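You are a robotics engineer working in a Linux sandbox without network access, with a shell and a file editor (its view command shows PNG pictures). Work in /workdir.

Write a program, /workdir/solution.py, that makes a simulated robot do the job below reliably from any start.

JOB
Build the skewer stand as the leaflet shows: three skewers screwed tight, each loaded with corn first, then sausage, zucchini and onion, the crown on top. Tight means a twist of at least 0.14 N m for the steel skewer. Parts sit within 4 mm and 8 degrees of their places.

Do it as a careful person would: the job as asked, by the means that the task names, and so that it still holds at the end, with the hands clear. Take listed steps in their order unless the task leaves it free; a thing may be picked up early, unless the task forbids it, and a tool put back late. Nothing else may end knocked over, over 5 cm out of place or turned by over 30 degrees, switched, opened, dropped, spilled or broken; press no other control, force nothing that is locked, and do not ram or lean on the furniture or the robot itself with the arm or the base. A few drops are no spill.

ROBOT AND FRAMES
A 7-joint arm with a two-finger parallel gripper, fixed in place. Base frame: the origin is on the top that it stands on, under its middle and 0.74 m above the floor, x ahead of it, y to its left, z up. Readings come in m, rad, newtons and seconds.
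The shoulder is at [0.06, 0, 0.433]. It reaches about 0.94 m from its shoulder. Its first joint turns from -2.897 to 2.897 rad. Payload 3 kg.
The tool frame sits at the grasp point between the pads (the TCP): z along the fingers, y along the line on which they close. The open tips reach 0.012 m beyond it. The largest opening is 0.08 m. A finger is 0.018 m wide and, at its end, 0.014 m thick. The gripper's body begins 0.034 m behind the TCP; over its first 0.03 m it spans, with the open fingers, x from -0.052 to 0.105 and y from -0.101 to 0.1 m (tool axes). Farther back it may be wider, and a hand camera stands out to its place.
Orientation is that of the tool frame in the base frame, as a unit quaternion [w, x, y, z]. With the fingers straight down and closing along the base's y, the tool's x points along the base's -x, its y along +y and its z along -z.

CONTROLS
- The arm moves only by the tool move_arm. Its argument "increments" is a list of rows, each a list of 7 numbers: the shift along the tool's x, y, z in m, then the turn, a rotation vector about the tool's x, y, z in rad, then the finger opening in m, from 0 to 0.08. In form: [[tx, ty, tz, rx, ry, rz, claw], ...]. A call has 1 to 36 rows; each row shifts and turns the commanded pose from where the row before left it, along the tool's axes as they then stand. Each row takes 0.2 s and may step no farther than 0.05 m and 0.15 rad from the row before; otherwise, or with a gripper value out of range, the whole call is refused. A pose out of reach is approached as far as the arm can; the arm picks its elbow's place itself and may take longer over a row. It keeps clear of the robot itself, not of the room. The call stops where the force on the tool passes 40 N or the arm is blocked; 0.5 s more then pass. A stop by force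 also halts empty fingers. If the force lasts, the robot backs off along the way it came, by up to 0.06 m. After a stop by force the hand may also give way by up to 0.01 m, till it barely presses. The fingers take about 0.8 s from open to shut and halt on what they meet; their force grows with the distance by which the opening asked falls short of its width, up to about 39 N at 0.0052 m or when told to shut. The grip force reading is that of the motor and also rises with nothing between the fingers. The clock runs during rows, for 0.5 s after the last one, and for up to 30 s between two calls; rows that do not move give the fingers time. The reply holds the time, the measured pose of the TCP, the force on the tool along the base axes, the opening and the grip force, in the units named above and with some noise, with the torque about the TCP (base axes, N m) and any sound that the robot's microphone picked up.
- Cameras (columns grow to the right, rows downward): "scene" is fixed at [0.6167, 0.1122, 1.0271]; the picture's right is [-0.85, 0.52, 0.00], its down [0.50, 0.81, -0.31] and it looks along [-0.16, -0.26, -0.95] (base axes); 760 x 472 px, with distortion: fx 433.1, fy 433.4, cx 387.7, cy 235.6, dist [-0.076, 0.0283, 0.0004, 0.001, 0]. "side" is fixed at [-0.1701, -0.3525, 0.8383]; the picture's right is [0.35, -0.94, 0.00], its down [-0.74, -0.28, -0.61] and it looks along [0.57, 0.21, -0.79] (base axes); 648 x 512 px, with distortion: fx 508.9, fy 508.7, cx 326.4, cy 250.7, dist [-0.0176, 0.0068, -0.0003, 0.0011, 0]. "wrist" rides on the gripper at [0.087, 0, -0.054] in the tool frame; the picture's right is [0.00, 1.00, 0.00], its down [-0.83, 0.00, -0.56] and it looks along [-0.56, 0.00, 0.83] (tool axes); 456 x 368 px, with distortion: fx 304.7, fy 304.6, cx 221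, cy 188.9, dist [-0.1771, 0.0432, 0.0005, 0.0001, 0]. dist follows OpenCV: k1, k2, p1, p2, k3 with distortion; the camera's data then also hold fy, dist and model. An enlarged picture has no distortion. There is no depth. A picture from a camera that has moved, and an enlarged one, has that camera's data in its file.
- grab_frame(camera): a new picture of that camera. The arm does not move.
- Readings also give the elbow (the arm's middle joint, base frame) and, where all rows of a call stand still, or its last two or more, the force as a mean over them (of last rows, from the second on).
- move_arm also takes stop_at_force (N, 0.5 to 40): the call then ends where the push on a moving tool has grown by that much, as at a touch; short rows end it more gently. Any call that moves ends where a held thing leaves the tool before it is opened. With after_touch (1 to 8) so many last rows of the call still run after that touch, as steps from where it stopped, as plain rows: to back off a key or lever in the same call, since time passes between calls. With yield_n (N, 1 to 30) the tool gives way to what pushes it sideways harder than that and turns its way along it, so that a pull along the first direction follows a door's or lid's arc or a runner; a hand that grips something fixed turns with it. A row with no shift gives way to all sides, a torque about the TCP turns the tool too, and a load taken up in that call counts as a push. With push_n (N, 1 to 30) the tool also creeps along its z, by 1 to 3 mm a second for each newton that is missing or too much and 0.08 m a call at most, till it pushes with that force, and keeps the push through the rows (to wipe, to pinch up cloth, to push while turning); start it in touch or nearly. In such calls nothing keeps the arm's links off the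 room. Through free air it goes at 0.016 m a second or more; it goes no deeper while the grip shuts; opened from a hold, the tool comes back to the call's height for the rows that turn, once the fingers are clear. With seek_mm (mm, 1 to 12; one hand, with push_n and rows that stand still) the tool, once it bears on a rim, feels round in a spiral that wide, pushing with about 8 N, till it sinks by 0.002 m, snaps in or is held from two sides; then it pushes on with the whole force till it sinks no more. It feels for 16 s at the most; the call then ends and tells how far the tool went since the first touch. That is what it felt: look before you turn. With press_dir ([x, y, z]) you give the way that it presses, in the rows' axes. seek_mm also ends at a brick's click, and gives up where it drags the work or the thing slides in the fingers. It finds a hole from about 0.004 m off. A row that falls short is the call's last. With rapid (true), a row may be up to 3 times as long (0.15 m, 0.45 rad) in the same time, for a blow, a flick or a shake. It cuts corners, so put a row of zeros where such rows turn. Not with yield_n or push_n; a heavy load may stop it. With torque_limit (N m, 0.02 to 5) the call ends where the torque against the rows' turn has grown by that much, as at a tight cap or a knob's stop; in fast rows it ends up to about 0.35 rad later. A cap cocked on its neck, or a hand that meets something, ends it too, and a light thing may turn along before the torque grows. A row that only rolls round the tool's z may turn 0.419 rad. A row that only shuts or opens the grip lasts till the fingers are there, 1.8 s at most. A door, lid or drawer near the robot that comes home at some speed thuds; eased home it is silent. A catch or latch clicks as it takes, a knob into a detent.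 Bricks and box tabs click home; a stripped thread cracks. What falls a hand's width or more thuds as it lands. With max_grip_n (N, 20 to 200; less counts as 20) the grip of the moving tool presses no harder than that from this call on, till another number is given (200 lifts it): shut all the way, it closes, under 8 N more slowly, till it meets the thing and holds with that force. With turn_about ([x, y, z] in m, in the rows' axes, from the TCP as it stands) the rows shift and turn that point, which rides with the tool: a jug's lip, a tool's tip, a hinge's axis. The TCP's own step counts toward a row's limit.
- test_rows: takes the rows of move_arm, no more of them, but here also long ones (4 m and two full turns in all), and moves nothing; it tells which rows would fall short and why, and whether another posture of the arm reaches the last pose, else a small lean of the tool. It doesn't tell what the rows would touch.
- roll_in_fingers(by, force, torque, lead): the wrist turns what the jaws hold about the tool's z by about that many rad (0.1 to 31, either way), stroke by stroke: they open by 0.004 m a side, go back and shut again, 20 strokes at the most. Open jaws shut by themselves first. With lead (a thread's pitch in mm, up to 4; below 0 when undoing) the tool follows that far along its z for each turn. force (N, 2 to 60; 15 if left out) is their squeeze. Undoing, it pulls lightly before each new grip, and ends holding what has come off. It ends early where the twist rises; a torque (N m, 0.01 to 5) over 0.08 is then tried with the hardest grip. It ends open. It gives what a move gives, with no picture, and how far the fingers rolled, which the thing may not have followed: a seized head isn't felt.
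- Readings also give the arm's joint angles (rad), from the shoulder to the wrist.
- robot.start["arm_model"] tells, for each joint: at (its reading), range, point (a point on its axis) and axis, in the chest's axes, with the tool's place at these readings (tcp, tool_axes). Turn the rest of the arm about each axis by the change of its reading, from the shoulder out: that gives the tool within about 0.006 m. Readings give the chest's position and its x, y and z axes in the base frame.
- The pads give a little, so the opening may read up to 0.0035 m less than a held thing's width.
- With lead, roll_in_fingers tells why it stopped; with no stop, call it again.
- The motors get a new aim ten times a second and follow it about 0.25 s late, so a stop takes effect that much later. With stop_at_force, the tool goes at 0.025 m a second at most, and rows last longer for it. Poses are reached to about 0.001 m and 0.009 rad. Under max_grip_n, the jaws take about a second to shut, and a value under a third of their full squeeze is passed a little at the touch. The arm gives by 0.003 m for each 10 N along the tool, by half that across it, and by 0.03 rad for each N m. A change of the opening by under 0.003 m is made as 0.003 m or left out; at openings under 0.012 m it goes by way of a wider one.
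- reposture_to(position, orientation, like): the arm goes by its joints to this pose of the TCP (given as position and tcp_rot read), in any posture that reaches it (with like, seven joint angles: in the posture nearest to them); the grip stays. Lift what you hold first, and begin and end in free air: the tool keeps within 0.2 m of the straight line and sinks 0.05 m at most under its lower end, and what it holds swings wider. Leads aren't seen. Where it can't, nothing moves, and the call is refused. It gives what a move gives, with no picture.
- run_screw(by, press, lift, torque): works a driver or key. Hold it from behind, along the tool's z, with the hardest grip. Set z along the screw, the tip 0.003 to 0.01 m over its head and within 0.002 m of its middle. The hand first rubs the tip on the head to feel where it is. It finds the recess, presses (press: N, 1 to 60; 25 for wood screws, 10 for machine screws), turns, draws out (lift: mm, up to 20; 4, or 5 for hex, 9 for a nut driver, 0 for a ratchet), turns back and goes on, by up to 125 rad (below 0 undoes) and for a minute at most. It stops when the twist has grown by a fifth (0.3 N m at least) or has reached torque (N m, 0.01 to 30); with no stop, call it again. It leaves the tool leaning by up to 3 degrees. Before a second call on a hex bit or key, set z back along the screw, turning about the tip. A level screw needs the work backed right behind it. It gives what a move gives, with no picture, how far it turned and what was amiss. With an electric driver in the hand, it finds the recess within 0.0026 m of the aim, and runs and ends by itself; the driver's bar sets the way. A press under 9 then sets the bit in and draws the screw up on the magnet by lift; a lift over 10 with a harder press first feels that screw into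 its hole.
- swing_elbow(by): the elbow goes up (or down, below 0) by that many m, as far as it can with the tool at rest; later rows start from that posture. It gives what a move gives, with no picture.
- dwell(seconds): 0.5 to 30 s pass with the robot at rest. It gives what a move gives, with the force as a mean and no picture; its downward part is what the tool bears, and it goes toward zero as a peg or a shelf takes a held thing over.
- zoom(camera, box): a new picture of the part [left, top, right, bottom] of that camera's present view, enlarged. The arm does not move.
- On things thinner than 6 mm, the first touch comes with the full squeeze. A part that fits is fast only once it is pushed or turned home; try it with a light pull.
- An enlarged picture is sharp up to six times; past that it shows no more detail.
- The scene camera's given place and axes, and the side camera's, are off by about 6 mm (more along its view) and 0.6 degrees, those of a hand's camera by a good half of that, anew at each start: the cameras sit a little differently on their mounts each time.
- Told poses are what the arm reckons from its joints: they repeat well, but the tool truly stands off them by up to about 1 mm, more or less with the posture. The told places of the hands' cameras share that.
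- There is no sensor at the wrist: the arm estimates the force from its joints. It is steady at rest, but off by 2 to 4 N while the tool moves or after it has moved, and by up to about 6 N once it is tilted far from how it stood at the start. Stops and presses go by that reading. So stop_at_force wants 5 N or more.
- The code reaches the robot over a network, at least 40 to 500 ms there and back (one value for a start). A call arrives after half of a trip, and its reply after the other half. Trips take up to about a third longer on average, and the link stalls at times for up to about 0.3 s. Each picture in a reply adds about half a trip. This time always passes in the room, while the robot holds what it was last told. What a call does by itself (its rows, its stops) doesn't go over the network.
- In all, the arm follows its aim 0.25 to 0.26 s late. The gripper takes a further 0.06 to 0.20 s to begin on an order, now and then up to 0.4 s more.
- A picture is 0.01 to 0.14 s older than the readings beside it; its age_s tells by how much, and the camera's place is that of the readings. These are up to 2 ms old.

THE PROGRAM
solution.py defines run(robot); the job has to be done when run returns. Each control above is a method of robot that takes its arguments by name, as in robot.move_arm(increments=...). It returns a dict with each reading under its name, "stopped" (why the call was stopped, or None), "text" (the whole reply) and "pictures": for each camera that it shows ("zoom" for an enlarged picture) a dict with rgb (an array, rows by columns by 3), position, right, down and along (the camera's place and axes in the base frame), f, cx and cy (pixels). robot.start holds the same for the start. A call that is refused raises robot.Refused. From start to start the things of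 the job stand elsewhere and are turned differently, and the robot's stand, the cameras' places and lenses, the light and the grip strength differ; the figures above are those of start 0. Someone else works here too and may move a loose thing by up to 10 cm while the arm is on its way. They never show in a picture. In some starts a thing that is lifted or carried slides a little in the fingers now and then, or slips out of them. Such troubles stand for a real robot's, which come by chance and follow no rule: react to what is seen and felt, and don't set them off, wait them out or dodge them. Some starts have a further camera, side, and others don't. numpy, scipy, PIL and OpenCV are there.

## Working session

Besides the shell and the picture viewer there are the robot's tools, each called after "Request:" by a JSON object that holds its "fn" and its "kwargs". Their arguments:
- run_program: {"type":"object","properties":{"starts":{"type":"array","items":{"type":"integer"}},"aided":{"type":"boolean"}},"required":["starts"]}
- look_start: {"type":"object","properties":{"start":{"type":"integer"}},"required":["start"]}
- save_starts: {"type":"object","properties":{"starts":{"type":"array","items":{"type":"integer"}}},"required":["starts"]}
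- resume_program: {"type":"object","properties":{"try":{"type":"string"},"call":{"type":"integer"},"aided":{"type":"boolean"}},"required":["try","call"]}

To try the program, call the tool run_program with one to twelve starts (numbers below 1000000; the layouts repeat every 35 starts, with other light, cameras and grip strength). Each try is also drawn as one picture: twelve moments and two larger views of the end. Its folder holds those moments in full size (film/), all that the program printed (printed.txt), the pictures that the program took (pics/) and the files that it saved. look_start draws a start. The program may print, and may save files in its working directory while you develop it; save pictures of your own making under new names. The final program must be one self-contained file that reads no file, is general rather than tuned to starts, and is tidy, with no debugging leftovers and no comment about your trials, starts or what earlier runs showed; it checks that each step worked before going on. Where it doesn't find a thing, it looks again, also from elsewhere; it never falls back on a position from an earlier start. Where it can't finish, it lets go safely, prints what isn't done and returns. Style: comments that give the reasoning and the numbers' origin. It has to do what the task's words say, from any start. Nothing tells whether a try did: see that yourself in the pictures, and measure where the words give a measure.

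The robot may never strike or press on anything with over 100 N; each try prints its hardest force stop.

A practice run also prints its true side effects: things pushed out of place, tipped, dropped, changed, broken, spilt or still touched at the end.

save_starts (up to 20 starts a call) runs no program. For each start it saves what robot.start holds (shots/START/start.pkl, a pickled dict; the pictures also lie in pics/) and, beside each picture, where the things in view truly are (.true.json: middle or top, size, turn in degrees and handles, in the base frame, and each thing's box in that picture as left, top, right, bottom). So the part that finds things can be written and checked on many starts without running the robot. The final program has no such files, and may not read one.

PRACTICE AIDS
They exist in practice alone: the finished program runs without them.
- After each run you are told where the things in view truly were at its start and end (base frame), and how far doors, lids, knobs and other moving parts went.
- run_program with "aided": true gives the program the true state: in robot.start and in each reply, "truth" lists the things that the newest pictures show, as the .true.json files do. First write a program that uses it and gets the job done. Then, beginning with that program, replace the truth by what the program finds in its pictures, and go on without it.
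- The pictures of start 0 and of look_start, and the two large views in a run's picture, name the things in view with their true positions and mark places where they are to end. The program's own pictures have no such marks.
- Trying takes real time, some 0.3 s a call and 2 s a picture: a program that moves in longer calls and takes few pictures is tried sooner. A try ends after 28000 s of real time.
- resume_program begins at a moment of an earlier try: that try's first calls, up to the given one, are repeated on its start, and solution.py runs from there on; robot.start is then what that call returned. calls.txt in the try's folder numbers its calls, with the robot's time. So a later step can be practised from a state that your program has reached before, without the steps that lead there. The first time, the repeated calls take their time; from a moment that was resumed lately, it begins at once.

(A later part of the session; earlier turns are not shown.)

Request:
{"fn": "run_program", "kwargs": {"starts": [312,313,314,315,316,317,318,319,320,321,322,323]}}

```text
start 312: the program ran to its end; ended at 962 s after 573 calls; force stops 0; side effects: none; picture: runs/083_start312/film.png
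truly, at the start (base frame, m): skewer pan middle [0.275, -0.31, 0.013], turned -179.0 degrees; corn wheel middle [0.347, -0.135, 0.014], turned 165.0 degrees; sausage slice middle [0.544, -0.491, 0.018], turned 27.0 degrees; zucchini slice middle [0.451, -0.094, 0.011], turned 27.0 degrees; onion slice middle [0.667, -0.195, 0.012], turned 126.0 degrees; corn wheel middle [0.435, -0.216, 0.023], turned 168.0 degrees; sausage slice middle [0.528, -0.405, 0.022], turned 100.0 degrees; zucchini slice middle [0.585, -0.363, 0.02], turned 95.0 degrees; onion slice middle [0.672, -0.327, 0.012], turned 77.0 degrees; corn wheel middle [0.572, -0.58, 0.014], turned -82.0 degrees; sausage slice middle [0.303, -0.443, 0.013], turned 81.0 degrees; zucchini slice middle [0.586, -0.205, 0.02], turned 20.0 degrees; onion slice middle [0.43, -0.445, 0.021], turned -49.0 degrees; skewer crown middle [0.053, -0.222, 0.017], turned -160.0 degrees; steel skewer middle [0.14, -0.458, 0.078], turned -171.0 degrees; steel skewer middle [0.059, -0.405, 0.078], turned 164.0 degrees
truly, at the end (base frame, m): skewer pan middle [0.274, -0.307, 0.013], turned -180.0 degrees; corn wheel middle [0.275, -0.36, 0.046], turned 128.0 degrees; sausage slice middle [0.311, -0.297, 0.073], turned -111.0 degrees; zucchini slice middle [0.238, -0.298, 0.097], turned 0.0 degrees; onion slice middle [0.31, -0.297, 0.12], turned 153.0 degrees; corn wheel middle [0.237, -0.298, 0.046], turned 176.0 degrees; sausage slice middle [0.275, -0.36, 0.073], turned 129.0 degrees; zucchini slice middle [0.274, -0.361, 0.097], turned -63.0 degrees; onion slice middle [0.274, -0.36, 0.12], turned 162.0 degrees; corn wheel middle [0.31, -0.297, 0.046], turned 2.0 degrees; sausage slice middle [0.238, -0.298, 0.073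], turned 152.0 degrees; zucchini slice middle [0.311, -0.297, 0.097], turned -148.0 degrees; onion slice middle [0.237, -0.298, 0.12], turned 10.0 degrees; skewer crown middle [0.283, -0.313, 0.149], turned -60.0 degrees; steel skewer middle [0.238, -0.298, 0.092], turned 10.0 degrees; steel skewer middle [0.275, -0.36, 0.092], turned -36.0 degrees
Try 1 to put zucchini on skewer 2 failed: the zucchini does not look as it should
The stand is built.

start 313: the program ran to its end; ended at 1082 s after 577 calls; force stops 0; side effects: none; picture: runs/083_start313/film.png
truly, at the start (base frame, m): skewer pan middle [0.402, 0.098, 0.013], turned -134.0 degrees; corn wheel middle [0.267, 0.224, 0.014], turned -118.0 degrees; sausage slice middle [0.469, 0.478, 0.013], turned 110.0 degrees; zucchini slice middle [0.644, 0.314, 0.02], turned 137.0 degrees; onion slice middle [0.814, 0.203, 0.012], turned 64.0 degrees; corn wheel middle [0.433, 0.323, 0.02], turned -173.0 degrees; sausage slice middle [0.361, 0.407, 0.013], turned 126.0 degrees; zucchini slice middle [0.562, 0.189, 0.02], turned -90.0 degrees; onion slice middle [0.654, 0.443, 0.012], turned 13.0 degrees; corn wheel middle [0.61, 0.109, 0.023], turned 73.0 degrees; sausage slice middle [0.468, -0.028, 0.013], turned -38.0 degrees; zucchini slice middle [0.584, 0.365, 0.02], turned -48.0 degrees; onion slice middle [0.711, 0.218, 0.021], turned 77.0 degrees; skewer crown middle [0.268, -0.008, 0.017], turned -134.0 degrees; steel skewer middle [0.394, -0.088, 0.078], turned -124.0 degrees; steel skewer middle [0.351, -0.121, 0.078], turned -149.0 degrees
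truly, at the end (base frame, m): skewer pan middle [0.401, 0.099, 0.013], turned -134.0 degrees; corn wheel middle [0.37, 0.079, 0.046], turned -101.0 degrees; sausage slice middle [0.42, 0.132, 0.073], turned 140.0 degrees; zucchini slice middle [0.42, 0.132, 0.097], turned 167.0 degrees; onion slice middle [0.44, 0.062, 0.12], turned -152.0 degrees; corn wheel middle [0.42, 0.132, 0.046], turned -142.0 degrees; sausage slice middle [0.44, 0.062, 0.073], turned 82.0 degrees; zucchini slice middle [0.37, 0.079, 0.097], turned -112.0 degrees; onion slice middle [0.419, 0.132, 0.12], turned 136.0 degrees; corn wheel middle [0.44, 0.062, 0.046], turned -120.0 degrees; sausage slice middle [0.37, 0.079, 0.073], turned 21.0 degrees; zucchini slice middle [0.44, 0.062, 0.097], turned 97.0 degrees; onion slice middle [0.37, 0.079, 0.12], turned -12.0 degrees; skewer crown middle [0.418, 0.083, 0.149], turned -134.0 degrees; steel skewer middle [0.369, 0.079, 0.092], turned -63.0 degrees; steel skewer middle [0.44, 0.062, 0.092], turned -73.0 degrees
The stand is built.

start 314: the program ran to its end; ended at 1318 s after 688 calls; force stops 0; side effects: none; picture: runs/083_start314/film.png
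truly, at the start (base frame, m): skewer pan middle [0.339, 0.11, 0.013], turned 38.0 degrees; corn wheel middle [0.656, 0.227, 0.023], turned 112.0 degrees; sausage slice middle [0.796, 0.223, 0.013], turned -42.0 degrees; zucchini slice middle [0.59, 0.405, 0.011], turned -140.0 degrees; onion slice middle [0.703, 0.152, 0.019], turned -85.0 degrees; corn wheel middle [0.51, 0.289, 0.023], turned -122.0 degrees; sausage slice middle [0.458, -0.042, 0.013], turned 154.0 degrees; zucchini slice middle [0.421, 0.252, 0.02], turned -155.0 degrees; onion slice middle [0.502, 0.059, 0.012], turned -21.0 degrees; corn wheel middle [0.359, 0.397, 0.014], turned -17.0 degrees; sausage slice middle [0.703, 0.315, 0.013], turned 92.0 degrees; zucchini slice middle [0.51, 0.493, 0.011], turned 89.0 degrees; onion slice middle [0.534, 0.207, 0.021], turned 177.0 degrees; skewer crown middle [0.24, -0.031, 0.017], turned -138.0 degrees; steel skewer middle [0.381, -0.089, 0.078], turned -153.0 degrees; steel skewer middle [0.327, -0.132, 0.078], turned -111.0 degrees
truly, at the end (base frame, m): skewer pan middle [0.336, 0.112, 0.013], turned 36.0 degrees; corn wheel middle [0.37, 0.126, 0.046], turned -161.0 degrees; sausage slice middle [0.37, 0.126, 0.073], turned 91.0 degrees; zucchini slice middle [0.304, 0.156, 0.097], turned -5.0 degrees; onion slice middle [0.304, 0.155, 0.12], turned -92.0 degrees; corn wheel middle [0.311, 0.083, 0.046], turned -115.0 degrees; sausage slice middle [0.311, 0.083, 0.073], turned 71.0 degrees; zucchini slice middle [0.312, 0.083, 0.097], turned -172.0 degrees; onion slice middle [0.37, 0.126, 0.12], turned -30.0 degrees; corn wheel middle [0.303, 0.156, 0.046], turned -54.0 degrees; sausage slice middle [0.304, 0.155, 0.073], turned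 -113.0 degrees; zucchini slice middle [0.37, 0.126, 0.097], turned -140.0 degrees; onion slice middle [0.312, 0.083, 0.12], turned -178.0 degrees; skewer crown middle [0.339, 0.123, 0.149], turned -84.0 degrees; steel skewer middle [0.312, 0.083, 0.092], turned -87.0 degrees; steel skewer middle [0.304, 0.155, 0.092], turned -8.0 degrees
Try 1 to screw on skewer 3 failed: stopped in row 4: the held thing left the tool; the commanded pose is now the measured one
Try 1 to put corn on skewer 3 failed: stopped in row 4: the held thing left the tool; the commanded pose is now the measured one
Try 2 to put corn on skewer 3 failed: stopped in row 4: the held thing left the tool; the commanded pose is now the measured one
Try 1 to put onion on skewer 1 failed: the onion has slid in the fingers
The stand is built.

start 315: the program ran to its end; ended at 1141 s after 592 calls; force stops 0; side effects: none; picture: runs/083_start315/film.png
truly, at the start (base frame, m): skewer pan middle [0.311, -0.214, 0.013], turned -178.0 degrees; corn wheel middle [0.707, -0.281, 0.014], turned -23.0 degrees; sausage slice middle [0.471, -0.276, 0.022], turned 126.0 degrees; zucchini slice middle [0.465, -0.035, 0.011], turned 60.0 degrees; onion slice middle [0.632, -0.387, 0.019], turned -56.0 degrees; corn wheel middle [0.524, 0.043, 0.014], turned 74.0 degrees; sausage slice middle [0.675, -0.047, 0.013], turned -151.0 degrees; zucchini slice middle [0.236, -0.06, 0.011], turned 119.0 degrees; onion slice middle [0.615, -0.163, 0.021], turned 67.0 degrees; corn wheel middle [0.481, -0.198, 0.023], turned 106.0 degrees; sausage slice middle [0.385, -0.068, 0.013], turned 84.0 degrees; zucchini slice middle [0.325, -0.352, 0.011], turned 179.0 degrees; onion slice middle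 [0.573, -0.042, 0.012], turned -84.0 degrees; skewer crown middle [0.102, -0.22, 0.017], turned 171.0 degrees; steel skewer middle [0.259, -0.351, 0.078], turned -152.0 degrees; steel skewer middle [0.13, -0.308, 0.078], turned -179.0 degrees
truly, at the end (base frame, m): skewer pan middle [0.311, -0.208, 0.013], turned 179.0 degrees; corn wheel middle [0.348, -0.199, 0.046], turned -85.0 degrees; sausage slice middle [0.311, -0.261, 0.073], turned 111.0 degrees; zucchini slice middle [0.348, -0.198, 0.097], turned 6.0 degrees; onion slice middle [0.348, -0.199, 0.12], turned 174.0 degrees; corn wheel middle [0.31, -0.261, 0.046], turned 87.0 degrees; sausage slice middle [0.348, -0.199, 0.073], turned 111.0 degrees; zucchini slice middle [0.311, -0.261, 0.097], turned 3.0 degrees; onion slice middle [0.274, -0.197, 0.12], turned 112.0 degrees; corn wheel middle [0.274, -0.197, 0.046], turned 135.0 degrees; sausage slice middle [0.274, -0.197, 0.073], turned 1.0 degrees; zucchini slice middle [0.274, -0.197, 0.097], turned -129.0 degrees; onion slice middle [0.31, -0.261, 0.12], turned -135.0 degrees; skewer crown middle [0.31, -0.23, 0.149], turned 179.0 degrees; steel skewer middle [0.275, -0.197, 0.092], turned -63.0 degrees; steel skewer middle [0.31, -0.261, 0.092], turned -121.0 degrees
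Try 1 to put zucchini on skewer 1 failed: the zucchini does not look as it should
Try 1 to put onion on skewer 2 failed: stopped in row 7: the held thing left the tool; the commanded pose is now the measured one
The stand is built.

start 316: the program ran to its end; ended at 891 s after 526 calls; force stops 0; side effects: none; picture: runs/083_start316/film.png
truly, at the start (base frame, m): skewer pan middle [0.214, -0.361, 0.013], turned -178.0 degrees; corn wheel middle [0.604, -0.125, 0.014], turned -86.0 degrees; sausage slice middle [0.362, -0.224, 0.022], turned 36.0 degrees; zucchini slice middle [0.623, -0.416, 0.011], turned 179.0 degrees; onion slice middle [0.49, -0.135, 0.012], turned -133.0 degrees; corn wheel middle [0.282, -0.208, 0.014], turned 39.0 degrees; sausage slice middle [0.561, -0.463, 0.022], turned 44.0 degrees; zucchini slice middle [0.512, -0.229, 0.02], turned 60.0 degrees; onion slice middle [0.578, -0.3, 0.017], turned -179.0 degrees; corn wheel middle [0.324, -0.085, 0.014], turned -58.0 degrees; sausage slice middle [0.537, -0.542, 0.013], turned 153.0 degrees; zucchini slice middle [0.461, -0.432, 0.02], turned 85.0 degrees; onion slice middle [0.475, -0.304, 0.021], turned 154.0 degrees; skewer crown middle [-0.011, -0.311, 0.017], turned -168.0 degrees; steel skewer middle [0.068, -0.425, 0.078], turned 163.0 degrees; steel skewer middle [0.006, -0.417, 0.078], turned 158.0 degrees
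truly, at the end (base frame, m): skewer pan middle [0.216, -0.361, 0.013], turned -178.0 degrees; corn wheel middle [0.252, -0.35, 0.046], turned 142.0 degrees; sausage slice middle [0.18, -0.353, 0.073], turned 97.0 degrees; zucchini slice middle [0.252, -0.35, 0.097], turned -156.0 degrees; onion slice middle [0.218, -0.415, 0.12], turned -13.0 degrees; corn wheel middle [0.179, -0.354, 0.046], turned -19.0 degrees; sausage slice middle [0.218, -0.414, 0.073], turned 115.0 degrees; zucchini slice middle [0.219, -0.415, 0.097], turned -132.0 degrees; onion slice middle [0.252, -0.35, 0.12], turned -161.0 degrees; corn wheel middle [0.218, -0.414, 0.046], turned 65.0 degrees; sausage slice middle [0.252, -0.35, 0.073], turned 47.0 degrees; zucchini slice middle [0.179, -0.353, 0.097], turned 178.0 degrees; onion slice middle [0.18, -0.353, 0.12], turned 88.0 degrees; skewer crown middle [0.218, -0.383, 0.149], turned -178.0 degrees; steel skewer middle [0.179, -0.353, 0.092], turned -58.0 degrees; steel skewer middle [0.218, -0.414, 0.092], turned -64.0 degrees
The stand is built.

start 317: the program ran to its end; ended at 1386 s after 687 calls; force stops 0; side effects: none; picture: runs/083_start317/film.png
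truly, at the start (base frame, m): skewer pan middle [0.42, 0.047, 0.013], turned -135.0 degrees; corn wheel middle [0.63, 0.393, 0.014], turned -60.0 degrees; sausage slice middle [0.826, 0.053, 0.013], turned -176.0 degrees; zucchini slice middle [0.599, 0.282, 0.02], turned 29.0 degrees; onion slice middle [0.678, 0.197, 0.021], turned -118.0 degrees; corn wheel middle [0.607, 0.064, 0.023], turned 179.0 degrees; sausage slice middle [0.293, 0.243, 0.013], turned 33.0 degrees; zucchini slice middle [0.526, 0.435, 0.011], turned 20.0 degrees; onion slice middle [0.541, 0.237, 0.021], turned 38.0 degrees; corn wheel middle [0.286, 0.005, 0.014], turned 133.0 degrees; sausage slice middle [0.47, -0.088, 0.013], turned -176.0 degrees; zucchini slice middle [0.548, 0.142, 0.02], turned 17.0 degrees; onion slice middle [0.733, 0.285, 0.012], turned -179.0 degrees; skewer crown middle [0.327, -0.081, 0.017], turned -123.0 degrees; steel skewer middle [0.409, -0.12, 0.078], turned -120.0 degrees; steel skewer middle [0.35, -0.183, 0.078], turned -138.0 degrees
truly, at the end (base frame, m): skewer pan middle [0.419, 0.049, 0.013], turned -135.0 degrees; corn wheel middle [0.437, 0.081, 0.046], turned 50.0 degrees; sausage slice middle [0.437, 0.081, 0.073], turned 155.0 degrees; zucchini slice middle [0.457, 0.011, 0.097], turned 150.0 degrees; onion slice middle [0.457, 0.011, 0.12], turned 2.0 degrees; corn wheel middle [0.457, 0.011, 0.046], turned -24.0 degrees; sausage slice middle [0.456, 0.01, 0.073], turned -6.0 degrees; zucchini slice middle [0.438, 0.081, 0.097], turned 111.0 degrees; onion slice middle [0.387, 0.029, 0.12], turned 9.0 degrees; corn wheel middle [0.387, 0.029, 0.046], turned 172.0 degrees; sausage slice middle [0.387, 0.03, 0.073], turned -112.0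 degrees; zucchini slice middle [0.386, 0.03, 0.097], turned -21.0 degrees; onion slice middle [0.437, 0.081, 0.12], turned -73.0 degrees; skewer crown middle [0.434, 0.033, 0.149], turned -135.0 degrees; steel skewer middle [0.386, 0.029, 0.092], turned -36.0 degrees; steel skewer middle [0.457, 0.011, 0.092], turned -69.0 degrees
Try 1 to screw on skewer 3 failed: the skewer is not where it was
Try 1 to put the crown on failed: stopped in row 6: the held thing left the tool; the commanded pose is now the measured one
The stand is built.

start 318: the program ran to its end; ended at 1174 s after 630 calls; force stops 0; side effects: none; picture: runs/083_start318/film.png
truly, at the start (base frame, m): skewer pan middle [0.28, -0.313, 0.013], turned 180.0 degrees; corn wheel middle [0.591, -0.26, 0.023], turned -168.0 degrees; sausage slice middle [0.471, -0.379, 0.022], turned 180.0 degrees; zucchini slice middle [0.673, -0.431, 0.011], turned -149.0 degrees; onion slice middle [0.587, -0.433, 0.021], turned 38.0 degrees; corn wheel middle [0.286, -0.161, 0.014], turned 100.0 degrees; sausage slice middle [0.609, -0.574, 0.013], turned -57.0 degrees; zucchini slice middle [0.553, -0.339, 0.02], turned 68.0 degrees; onion slice middle [0.418, -0.219, 0.021], turned 123.0 degrees; corn wheel middle [0.368, -0.044, 0.014], turned 117.0 degrees; sausage slice middle [0.681, -0.305, 0.013], turned -16.0 degrees; zucchini slice middle [0.657, -0.161, 0.011], turned -7.0 degrees; onion slice middle [0.254, -0.452, 0.012], turned -110.0 degrees; skewer crown middle [0.075, -0.235, 0.017], turned 180.0 degrees; steel skewer middle [0.114, -0.416, 0.078], turned -167.0 degrees; steel skewer middle [0.074, -0.466, 0.078], turned 169.0 degrees
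truly, at the end (base frame, m): skewer pan middle [0.28, -0.312, 0.013], turned 178.0 degrees; corn wheel middle [0.317, -0.304, 0.046], turned 100.0 degrees; sausage slice middle [0.244, -0.302, 0.073], turned 170.0 degrees; zucchini slice middle [0.316, -0.304, 0.097], turned -114.0 degrees; onion slice middle [0.317, -0.303, 0.12], turned -24.0 degrees; corn wheel middle [0.244, -0.302, 0.046], turned 69.0 degrees; sausage slice middle [0.317, -0.303, 0.073], turned 100.0 degrees; zucchini slice middle [0.244, -0.302, 0.097], turned 111.0 degrees; onion slice middle [0.278, -0.365, 0.12], turned 74.0 degrees; corn wheel middle [0.279, -0.365, 0.046], turned -142.0 degrees; sausage slice middle [0.279, -0.365, 0.073], turned 56.0 degrees; zucchini slice middle [0.278, -0.365, 0.097], turned 60.0 degrees; onion slice middle [0.243, -0.301, 0.12], turned -74.0 degrees; skewer crown middle [0.279, -0.334, 0.149], turned 178.0 degrees; steel skewer middle [0.244, -0.301, 0.092], turned 92.0 degrees; steel skewer middle [0.278, -0.365, 0.092], turned -157.0 degrees
Try 1 to screw on skewer 2 failed: stopped in row 27: the held thing left the tool; the commanded pose is now the measured one
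Try 2 to screw on skewer 2 failed: the fallen skewer is not between the fingers
Try 1 to put corn on skewer 1 failed: the corn does not look as it should
The stand is built.

start 319: the program ran to its end; ended at 1067 s after 570 calls; force stops 0; side effects: none; picture: runs/083_start319/film.png
truly, at the start (base frame, m): skewer pan middle [0.338, -0.161, 0.013], turned -175.0 degrees; corn wheel middle [0.637, -0.101, 0.023], turned 162.0 degrees; sausage slice middle [0.713, 0.029, 0.013], turned 1.0 degrees; zucchini slice middle [0.388, 0.113, 0.011], turned -152.0 degrees; onion slice middle [0.632, -0.18, 0.021], turned -58.0 degrees; corn wheel middle [0.66, 0.093, 0.014], turned 164.0 degrees; sausage slice middle [0.393, -0.309, 0.013], turned -150.0 degrees; zucchini slice middle [0.674, -0.423, 0.011], turned 129.0 degrees; onion slice middle [0.725, -0.293, 0.012], turned 150.0 degrees; corn wheel middle [0.591, -0.369, 0.014], turned 54.0 degrees; sausage slice middle [0.722, -0.147, 0.013], turned -32.0 degrees; zucchini slice middle [0.328, 0.02, 0.011], turned -71.0 degrees; onion slice middle [0.614, -0.277, 0.021], turned 96.0 degrees; skewer crown middle [0.174, -0.194, 0.017], turned 172.0 degrees; steel skewer middle [0.26, -0.306, 0.078], turned -151.0 degrees; steel skewer middle [0.191, -0.279, 0.078], turned -165.0 degrees
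truly, at the end (base frame, m): skewer pan middle [0.337, -0.159, 0.013], turned -175.0 degrees; corn wheel middle [0.301, -0.152, 0.046], turned -166.0 degrees; sausage slice middle [0.373, -0.147, 0.073], turned 118.0 degrees; zucchini slice middle [0.342, -0.212, 0.097], turned 168.0 degrees; onion slice middle [0.3, -0.152, 0.12], turned -17.0 degrees; corn wheel middle [0.373, -0.147, 0.046], turned 108.0 degrees; sausage slice middle [0.301, -0.153, 0.073], turned -96.0 degrees; zucchini slice middle [0.373, -0.146, 0.097], turned 111.0 degrees; onion slice middle [0.373, -0.146, 0.12], turned -175.0 degrees; corn wheel middle [0.341, -0.212, 0.046], turned 43.0 degrees; sausage slice middle [0.342, -0.212, 0.073], turned 83.0 degrees; zucchini slice middle [0.3, -0.152, 0.097], turned -40.0 degrees; onion slice middle [0.341, -0.212, 0.12], turned -155.0 degrees; skewer crown middle [0.339, -0.181, 0.149], turned -176.0 degrees; steel skewer middle [0.3, -0.152, 0.092], turned -79.0 degrees; steel skewer middle [0.342, -0.212, 0.092], turned -101.0 degrees
Try 1 to put zucchini on skewer 1 failed: the zucchini does not look as it should
The stand is built.

start 320: the program ran to its end; ended at 1224 s after 655 calls; force stops 0; side effects: none; picture: runs/083_start320/film.png
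truly, at the start (base frame, m): skewer pan middle [0.322, 0.11, 0.013], turned -141.0 degrees; corn wheel middle [0.694, 0.416, 0.014], turned 125.0 degrees; sausage slice middle [0.779, 0.318, 0.013], turned -66.0 degrees; zucchini slice middle [0.506, 0.055, 0.011], turned 131.0 degrees; onion slice middle [0.663, 0.339, 0.021], turned 91.0 degrees; corn wheel middle [0.389, 0.481, 0.014], turned 3.0 degrees; sausage slice middle [0.452, 0.285, 0.022], turned -24.0 degrees; zucchini slice middle [0.787, 0.159, 0.011], turned 64.0 degrees; onion slice middle [0.666, 0.19, 0.021], turned -131.0 degrees; corn wheel middle [0.485, 0.436, 0.014], turned 30.0 degrees; sausage slice middle [0.496, 0.232, 0.022], turned 128.0 degrees; zucchini slice middle [0.528, 0.322, 0.02], turned -168.0 degrees; onion slice middle [0.597, 0.107, 0.021], turned -155.0 degrees; skewer crown middle [0.37, -0.281, 0.017], turned -174.0 degrees; steel skewer middle [0.406, -0.018, 0.078], turned -127.0 degrees; steel skewer middle [0.283, -0.043, 0.078], turned -118.0 degrees
truly, at the end (base frame, m): skewer pan middle [0.32, 0.111, 0.013], turned -141.0 degrees; corn wheel middle [0.342, 0.141, 0.046], turned -54.0 degrees; sausage slice middle [0.342, 0.141, 0.073], turned 109.0 degrees; zucchini slice middle [0.286, 0.095, 0.097], turned 152.0 degrees; onion slice middle [0.342, 0.141, 0.12], turned 76.0 degrees; corn wheel middle [0.354, 0.069, 0.046], turned -56.0 degrees; sausage slice middle [0.285, 0.096, 0.073], turned -102.0 degrees; zucchini slice middle [0.342, 0.141, 0.097], turned 9.0 degrees; onion slice middle [0.353, 0.069, 0.12], turned -130.0 degrees; corn wheel middle [0.285, 0.095, 0.046], turned -81.0 degrees; sausage slice middle [0.354, 0.069, 0.073], turned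 99.0 degrees; zucchini slice middle [0.353, 0.069, 0.097], turned -173.0 degrees; onion slice middle [0.286, 0.095, 0.12], turned 116.0 degrees; skewer crown middle [0.334, 0.093, 0.149], turned -141.0 degrees; steel skewer middle [0.285, 0.095, 0.092], turned -51.0 degrees; steel skewer middle [0.354, 0.069, 0.092], turned -57.0 degrees
Try 1 to screw on skewer 3 failed: stopped in row 6: the held thing left the tool; the commanded pose is now the measured one
Try 1 to put the crown on failed: there is no way to put the crown on
The stand is built.

start 321: the program ran to its end; ended at 890 s after 545 calls; force stops 0; side effects: none; picture: runs/083_start321/film.png
truly, at the start (base frame, m): skewer pan middle [0.223, -0.344, 0.013], turned -174.0 degrees; corn wheel middle [0.385, -0.366, 0.023], turned 63.0 degrees; sausage slice middle [0.503, -0.542, 0.013], turned 51.0 degrees; zucchini slice middle [0.606, -0.243, 0.011], turned 159.0 degrees; onion slice middle [0.578, -0.554, 0.012], turned 112.0 degrees; corn wheel middle [0.445, -0.094, 0.014], turned 30.0 degrees; sausage slice middle [0.566, -0.161, 0.013], turned 85.0 degrees; zucchini slice middle [0.62, -0.397, 0.011], turned -29.0 degrees; onion slice middle [0.475, -0.24, 0.021], turned -169.0 degrees; corn wheel middle [0.266, -0.136, 0.014], turned 110.0 degrees; sausage slice middle [0.609, -0.313, 0.013], turned -154.0 degrees; zucchini slice middle [0.534, -0.347, 0.02], turned -37.0 degrees; onion slice middle [0.4, -0.284, 0.021], turned 42.0 degrees; skewer crown middle [-0.015, -0.328, 0.017], turned 174.0 degrees; steel skewer middle [0.064, -0.419, 0.078], turned -176.0 degrees; steel skewer middle [0.016, -0.418, 0.078], turned 175.0 degrees
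truly, at the end (base frame, m): skewer pan middle [0.224, -0.342, 0.013], turned -173.0 degrees; corn wheel middle [0.187, -0.337, 0.046], turned 26.0 degrees; sausage slice middle [0.187, -0.337, 0.073], turned 49.0 degrees; zucchini slice middle [0.231, -0.395, 0.097], turned -103.0 degrees; onion slice middle [0.259, -0.328, 0.12], turned -54.0 degrees; corn wheel middle [0.259, -0.327, 0.046], turned 8.0 degrees; sausage slice middle [0.259, -0.327, 0.073], turned -5.0 degrees; zucchini slice middle [0.259, -0.327, 0.097], turned 68.0 degrees; onion slice middle [0.231, -0.395, 0.12], turned -155.0 degrees; corn wheel middle [0.23, -0.395, 0.046], turned 32.0 degrees; sausage slice middle [0.231, -0.396, 0.073], turned -34.0 degrees; zucchini slice middle [0.187, -0.337, 0.097], turned 1.0 degrees; onion slice middle [0.187, -0.337, 0.12], turned 56.0 degrees; skewer crown middle [0.227, -0.364, 0.149], turned -172.0 degrees; steel skewer middle [0.187, -0.337, 0.092], turned -87.0 degrees; steel skewer middle [0.231, -0.395, 0.092], turned -7.0 degrees
The stand is built.

start 322: the program ran to its end; ended at 1120 s after 577 calls; force stops 0; side effects: none; picture: runs/083_start322/film.png
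truly, at the start (base frame, m): skewer pan middle [0.312, -0.311, 0.013], turned -176.0 degrees; corn wheel middle [0.71, -0.324, 0.014], turned 106.0 degrees; sausage slice middle [0.548, -0.409, 0.022], turned 176.0 degrees; zucchini slice middle [0.578, -0.225, 0.02], turned 131.0 degrees; onion slice middle [0.48, -0.308, 0.021], turned 100.0 degrees; corn wheel middle [0.668, -0.093, 0.014], turned 138.0 degrees; sausage slice middle [0.314, -0.452, 0.013], turned -112.0 degrees; zucchini slice middle [0.388, -0.127, 0.011], turned -93.0 degrees; onion slice middle [0.717, -0.45, 0.012], turned 117.0 degrees; corn wheel middle [0.506, -0.111, 0.014], turned -91.0 degrees; sausage slice middle [0.209, -0.448, 0.013], turned -98.0 degrees; zucchini slice middle [0.467, -0.393, 0.02], turned 113.0 degrees; onion slice middle [0.647, -0.533, 0.012], turned 161.0 degrees; skewer crown middle [0.119, -0.296, 0.017], turned 175.0 degrees; steel skewer middle [0.172, -0.394, 0.078], turned -176.0 degrees; steel skewer middle [0.104, -0.421, 0.078], turned -179.0 degrees
truly, at the end (base frame, m): skewer pan middle [0.308, -0.311, 0.013], turned -177.0 degrees; corn wheel middle [0.311, -0.364, 0.046], turned -160.0 degrees; sausage slice middle [0.344, -0.299, 0.073], turned 94.0 degrees; zucchini slice middle [0.344, -0.299, 0.097], turned -70.0 degrees; onion slice middle [0.271, -0.303, 0.12], turned 133.0 degrees; corn wheel middle [0.345, -0.299, 0.046], turned -32.0 degrees; sausage slice middle [0.271, -0.303, 0.073], turned -27.0 degrees; zucchini slice middle [0.311, -0.364, 0.097], turned -54.0 degrees; onion slice middle [0.344, -0.299, 0.12], turned 165.0 degrees; corn wheel middle [0.271, -0.303, 0.046], turned -88.0 degrees; sausage slice middle [0.311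, -0.364, 0.073], turned -52.0 degrees; zucchini slice middle [0.271, -0.303, 0.097], turned -154.0 degrees; onion slice middle [0.312, -0.364, 0.12], turned -77.0 degrees; skewer crown middle [0.309, -0.332, 0.149], turned -177.0 degrees; steel skewer middle [0.272, -0.303, 0.092], turned 46.0 degrees; steel skewer middle [0.311, -0.364, 0.092], turned -26.0 degrees
Try 1 to put zucchini on skewer 3 failed: the zucchini does not look as it should
The stand is built.

start 323: the program ran to its end; ended at 1151 s after 571 calls; force stops 0; side effects: none; picture: runs/083_start323/film.png
truly, at the start (base frame, m): skewer pan middle [0.289, 0.331, 0.013], turned -92.0 degrees; corn wheel middle [0.281, 0.576, 0.023], turned -10.0 degrees; sausage slice middle [0.139, 0.598, 0.013], turned -38.0 degrees; zucchini slice middle [0.434, 0.728, 0.011], turned -8.0 degrees; onion slice middle [0.143, 0.684, 0.012], turned 34.0 degrees; corn wheel middle [0.313, 0.504, 0.023], turned -83.0 degrees; sausage slice middle [0.314, 0.733, 0.013], turned 137.0 degrees; zucchini slice middle [0.055, 0.601, 0.011], turned 6.0 degrees; onion slice middle [0.438, 0.601, 0.021], turned -59.0 degrees; corn wheel middle [0.086, 0.507, 0.014], turned 0.0 degrees; sausage slice middle [0.43, 0.329, 0.013], turned -61.0 degrees; zucchini slice middle [0.076, 0.389, 0.011], turned 105.0 degrees; onion slice middle [0.409, 0.472, 0.021], turned 126.0 degrees; skewer crown middle [0.229, 0.107, 0.017], turned -93.0 degrees; steel skewer middle [0.422, 0.182, 0.078], turned -107.0 degrees; steel skewer middle [0.354, 0.053, 0.078], turned -85.0 degrees
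truly, at the end (base frame, m): skewer pan middle [0.285, 0.331, 0.013], turned -91.0 degrees; corn wheel middle [0.337, 0.33, 0.046], turned 108.0 degrees; sausage slice middle [0.338, 0.331, 0.073], turned -84.0 degrees; zucchini slice middle [0.276, 0.368, 0.097], turned 112.0 degrees; onion slice middle [0.275, 0.368, 0.12], turned 63.0 degrees; corn wheel middle [0.275, 0.295, 0.046], turned -135.0 degrees; sausage slice middle [0.275, 0.367, 0.073], turned -140.0 degrees; zucchini slice middle [0.338, 0.33, 0.097], turned 124.0 degrees; onion slice middle [0.337, 0.33, 0.12], turned 31.0 degrees; corn wheel middle [0.276, 0.368, 0.046], turned 89.0 degrees; sausage slice middle [0.274, 0.295, 0.073], turned -29.0 degrees; zucchini slice middle [0.274, 0.295, 0.097], turned 23.0 degrees; onion slice middle [0.274, 0.295, 0.12], turned -17.0 degrees; skewer crown middle [0.308, 0.331, 0.149], turned -91.0 degrees; steel skewer middle [0.275, 0.295, 0.092], turned 139.0 degrees; steel skewer middle [0.276, 0.368, 0.092], turned 56.0 degrees
Try 1 to put onion on skewer 3 failed: the onion does not look as it should
The stand is built.
```

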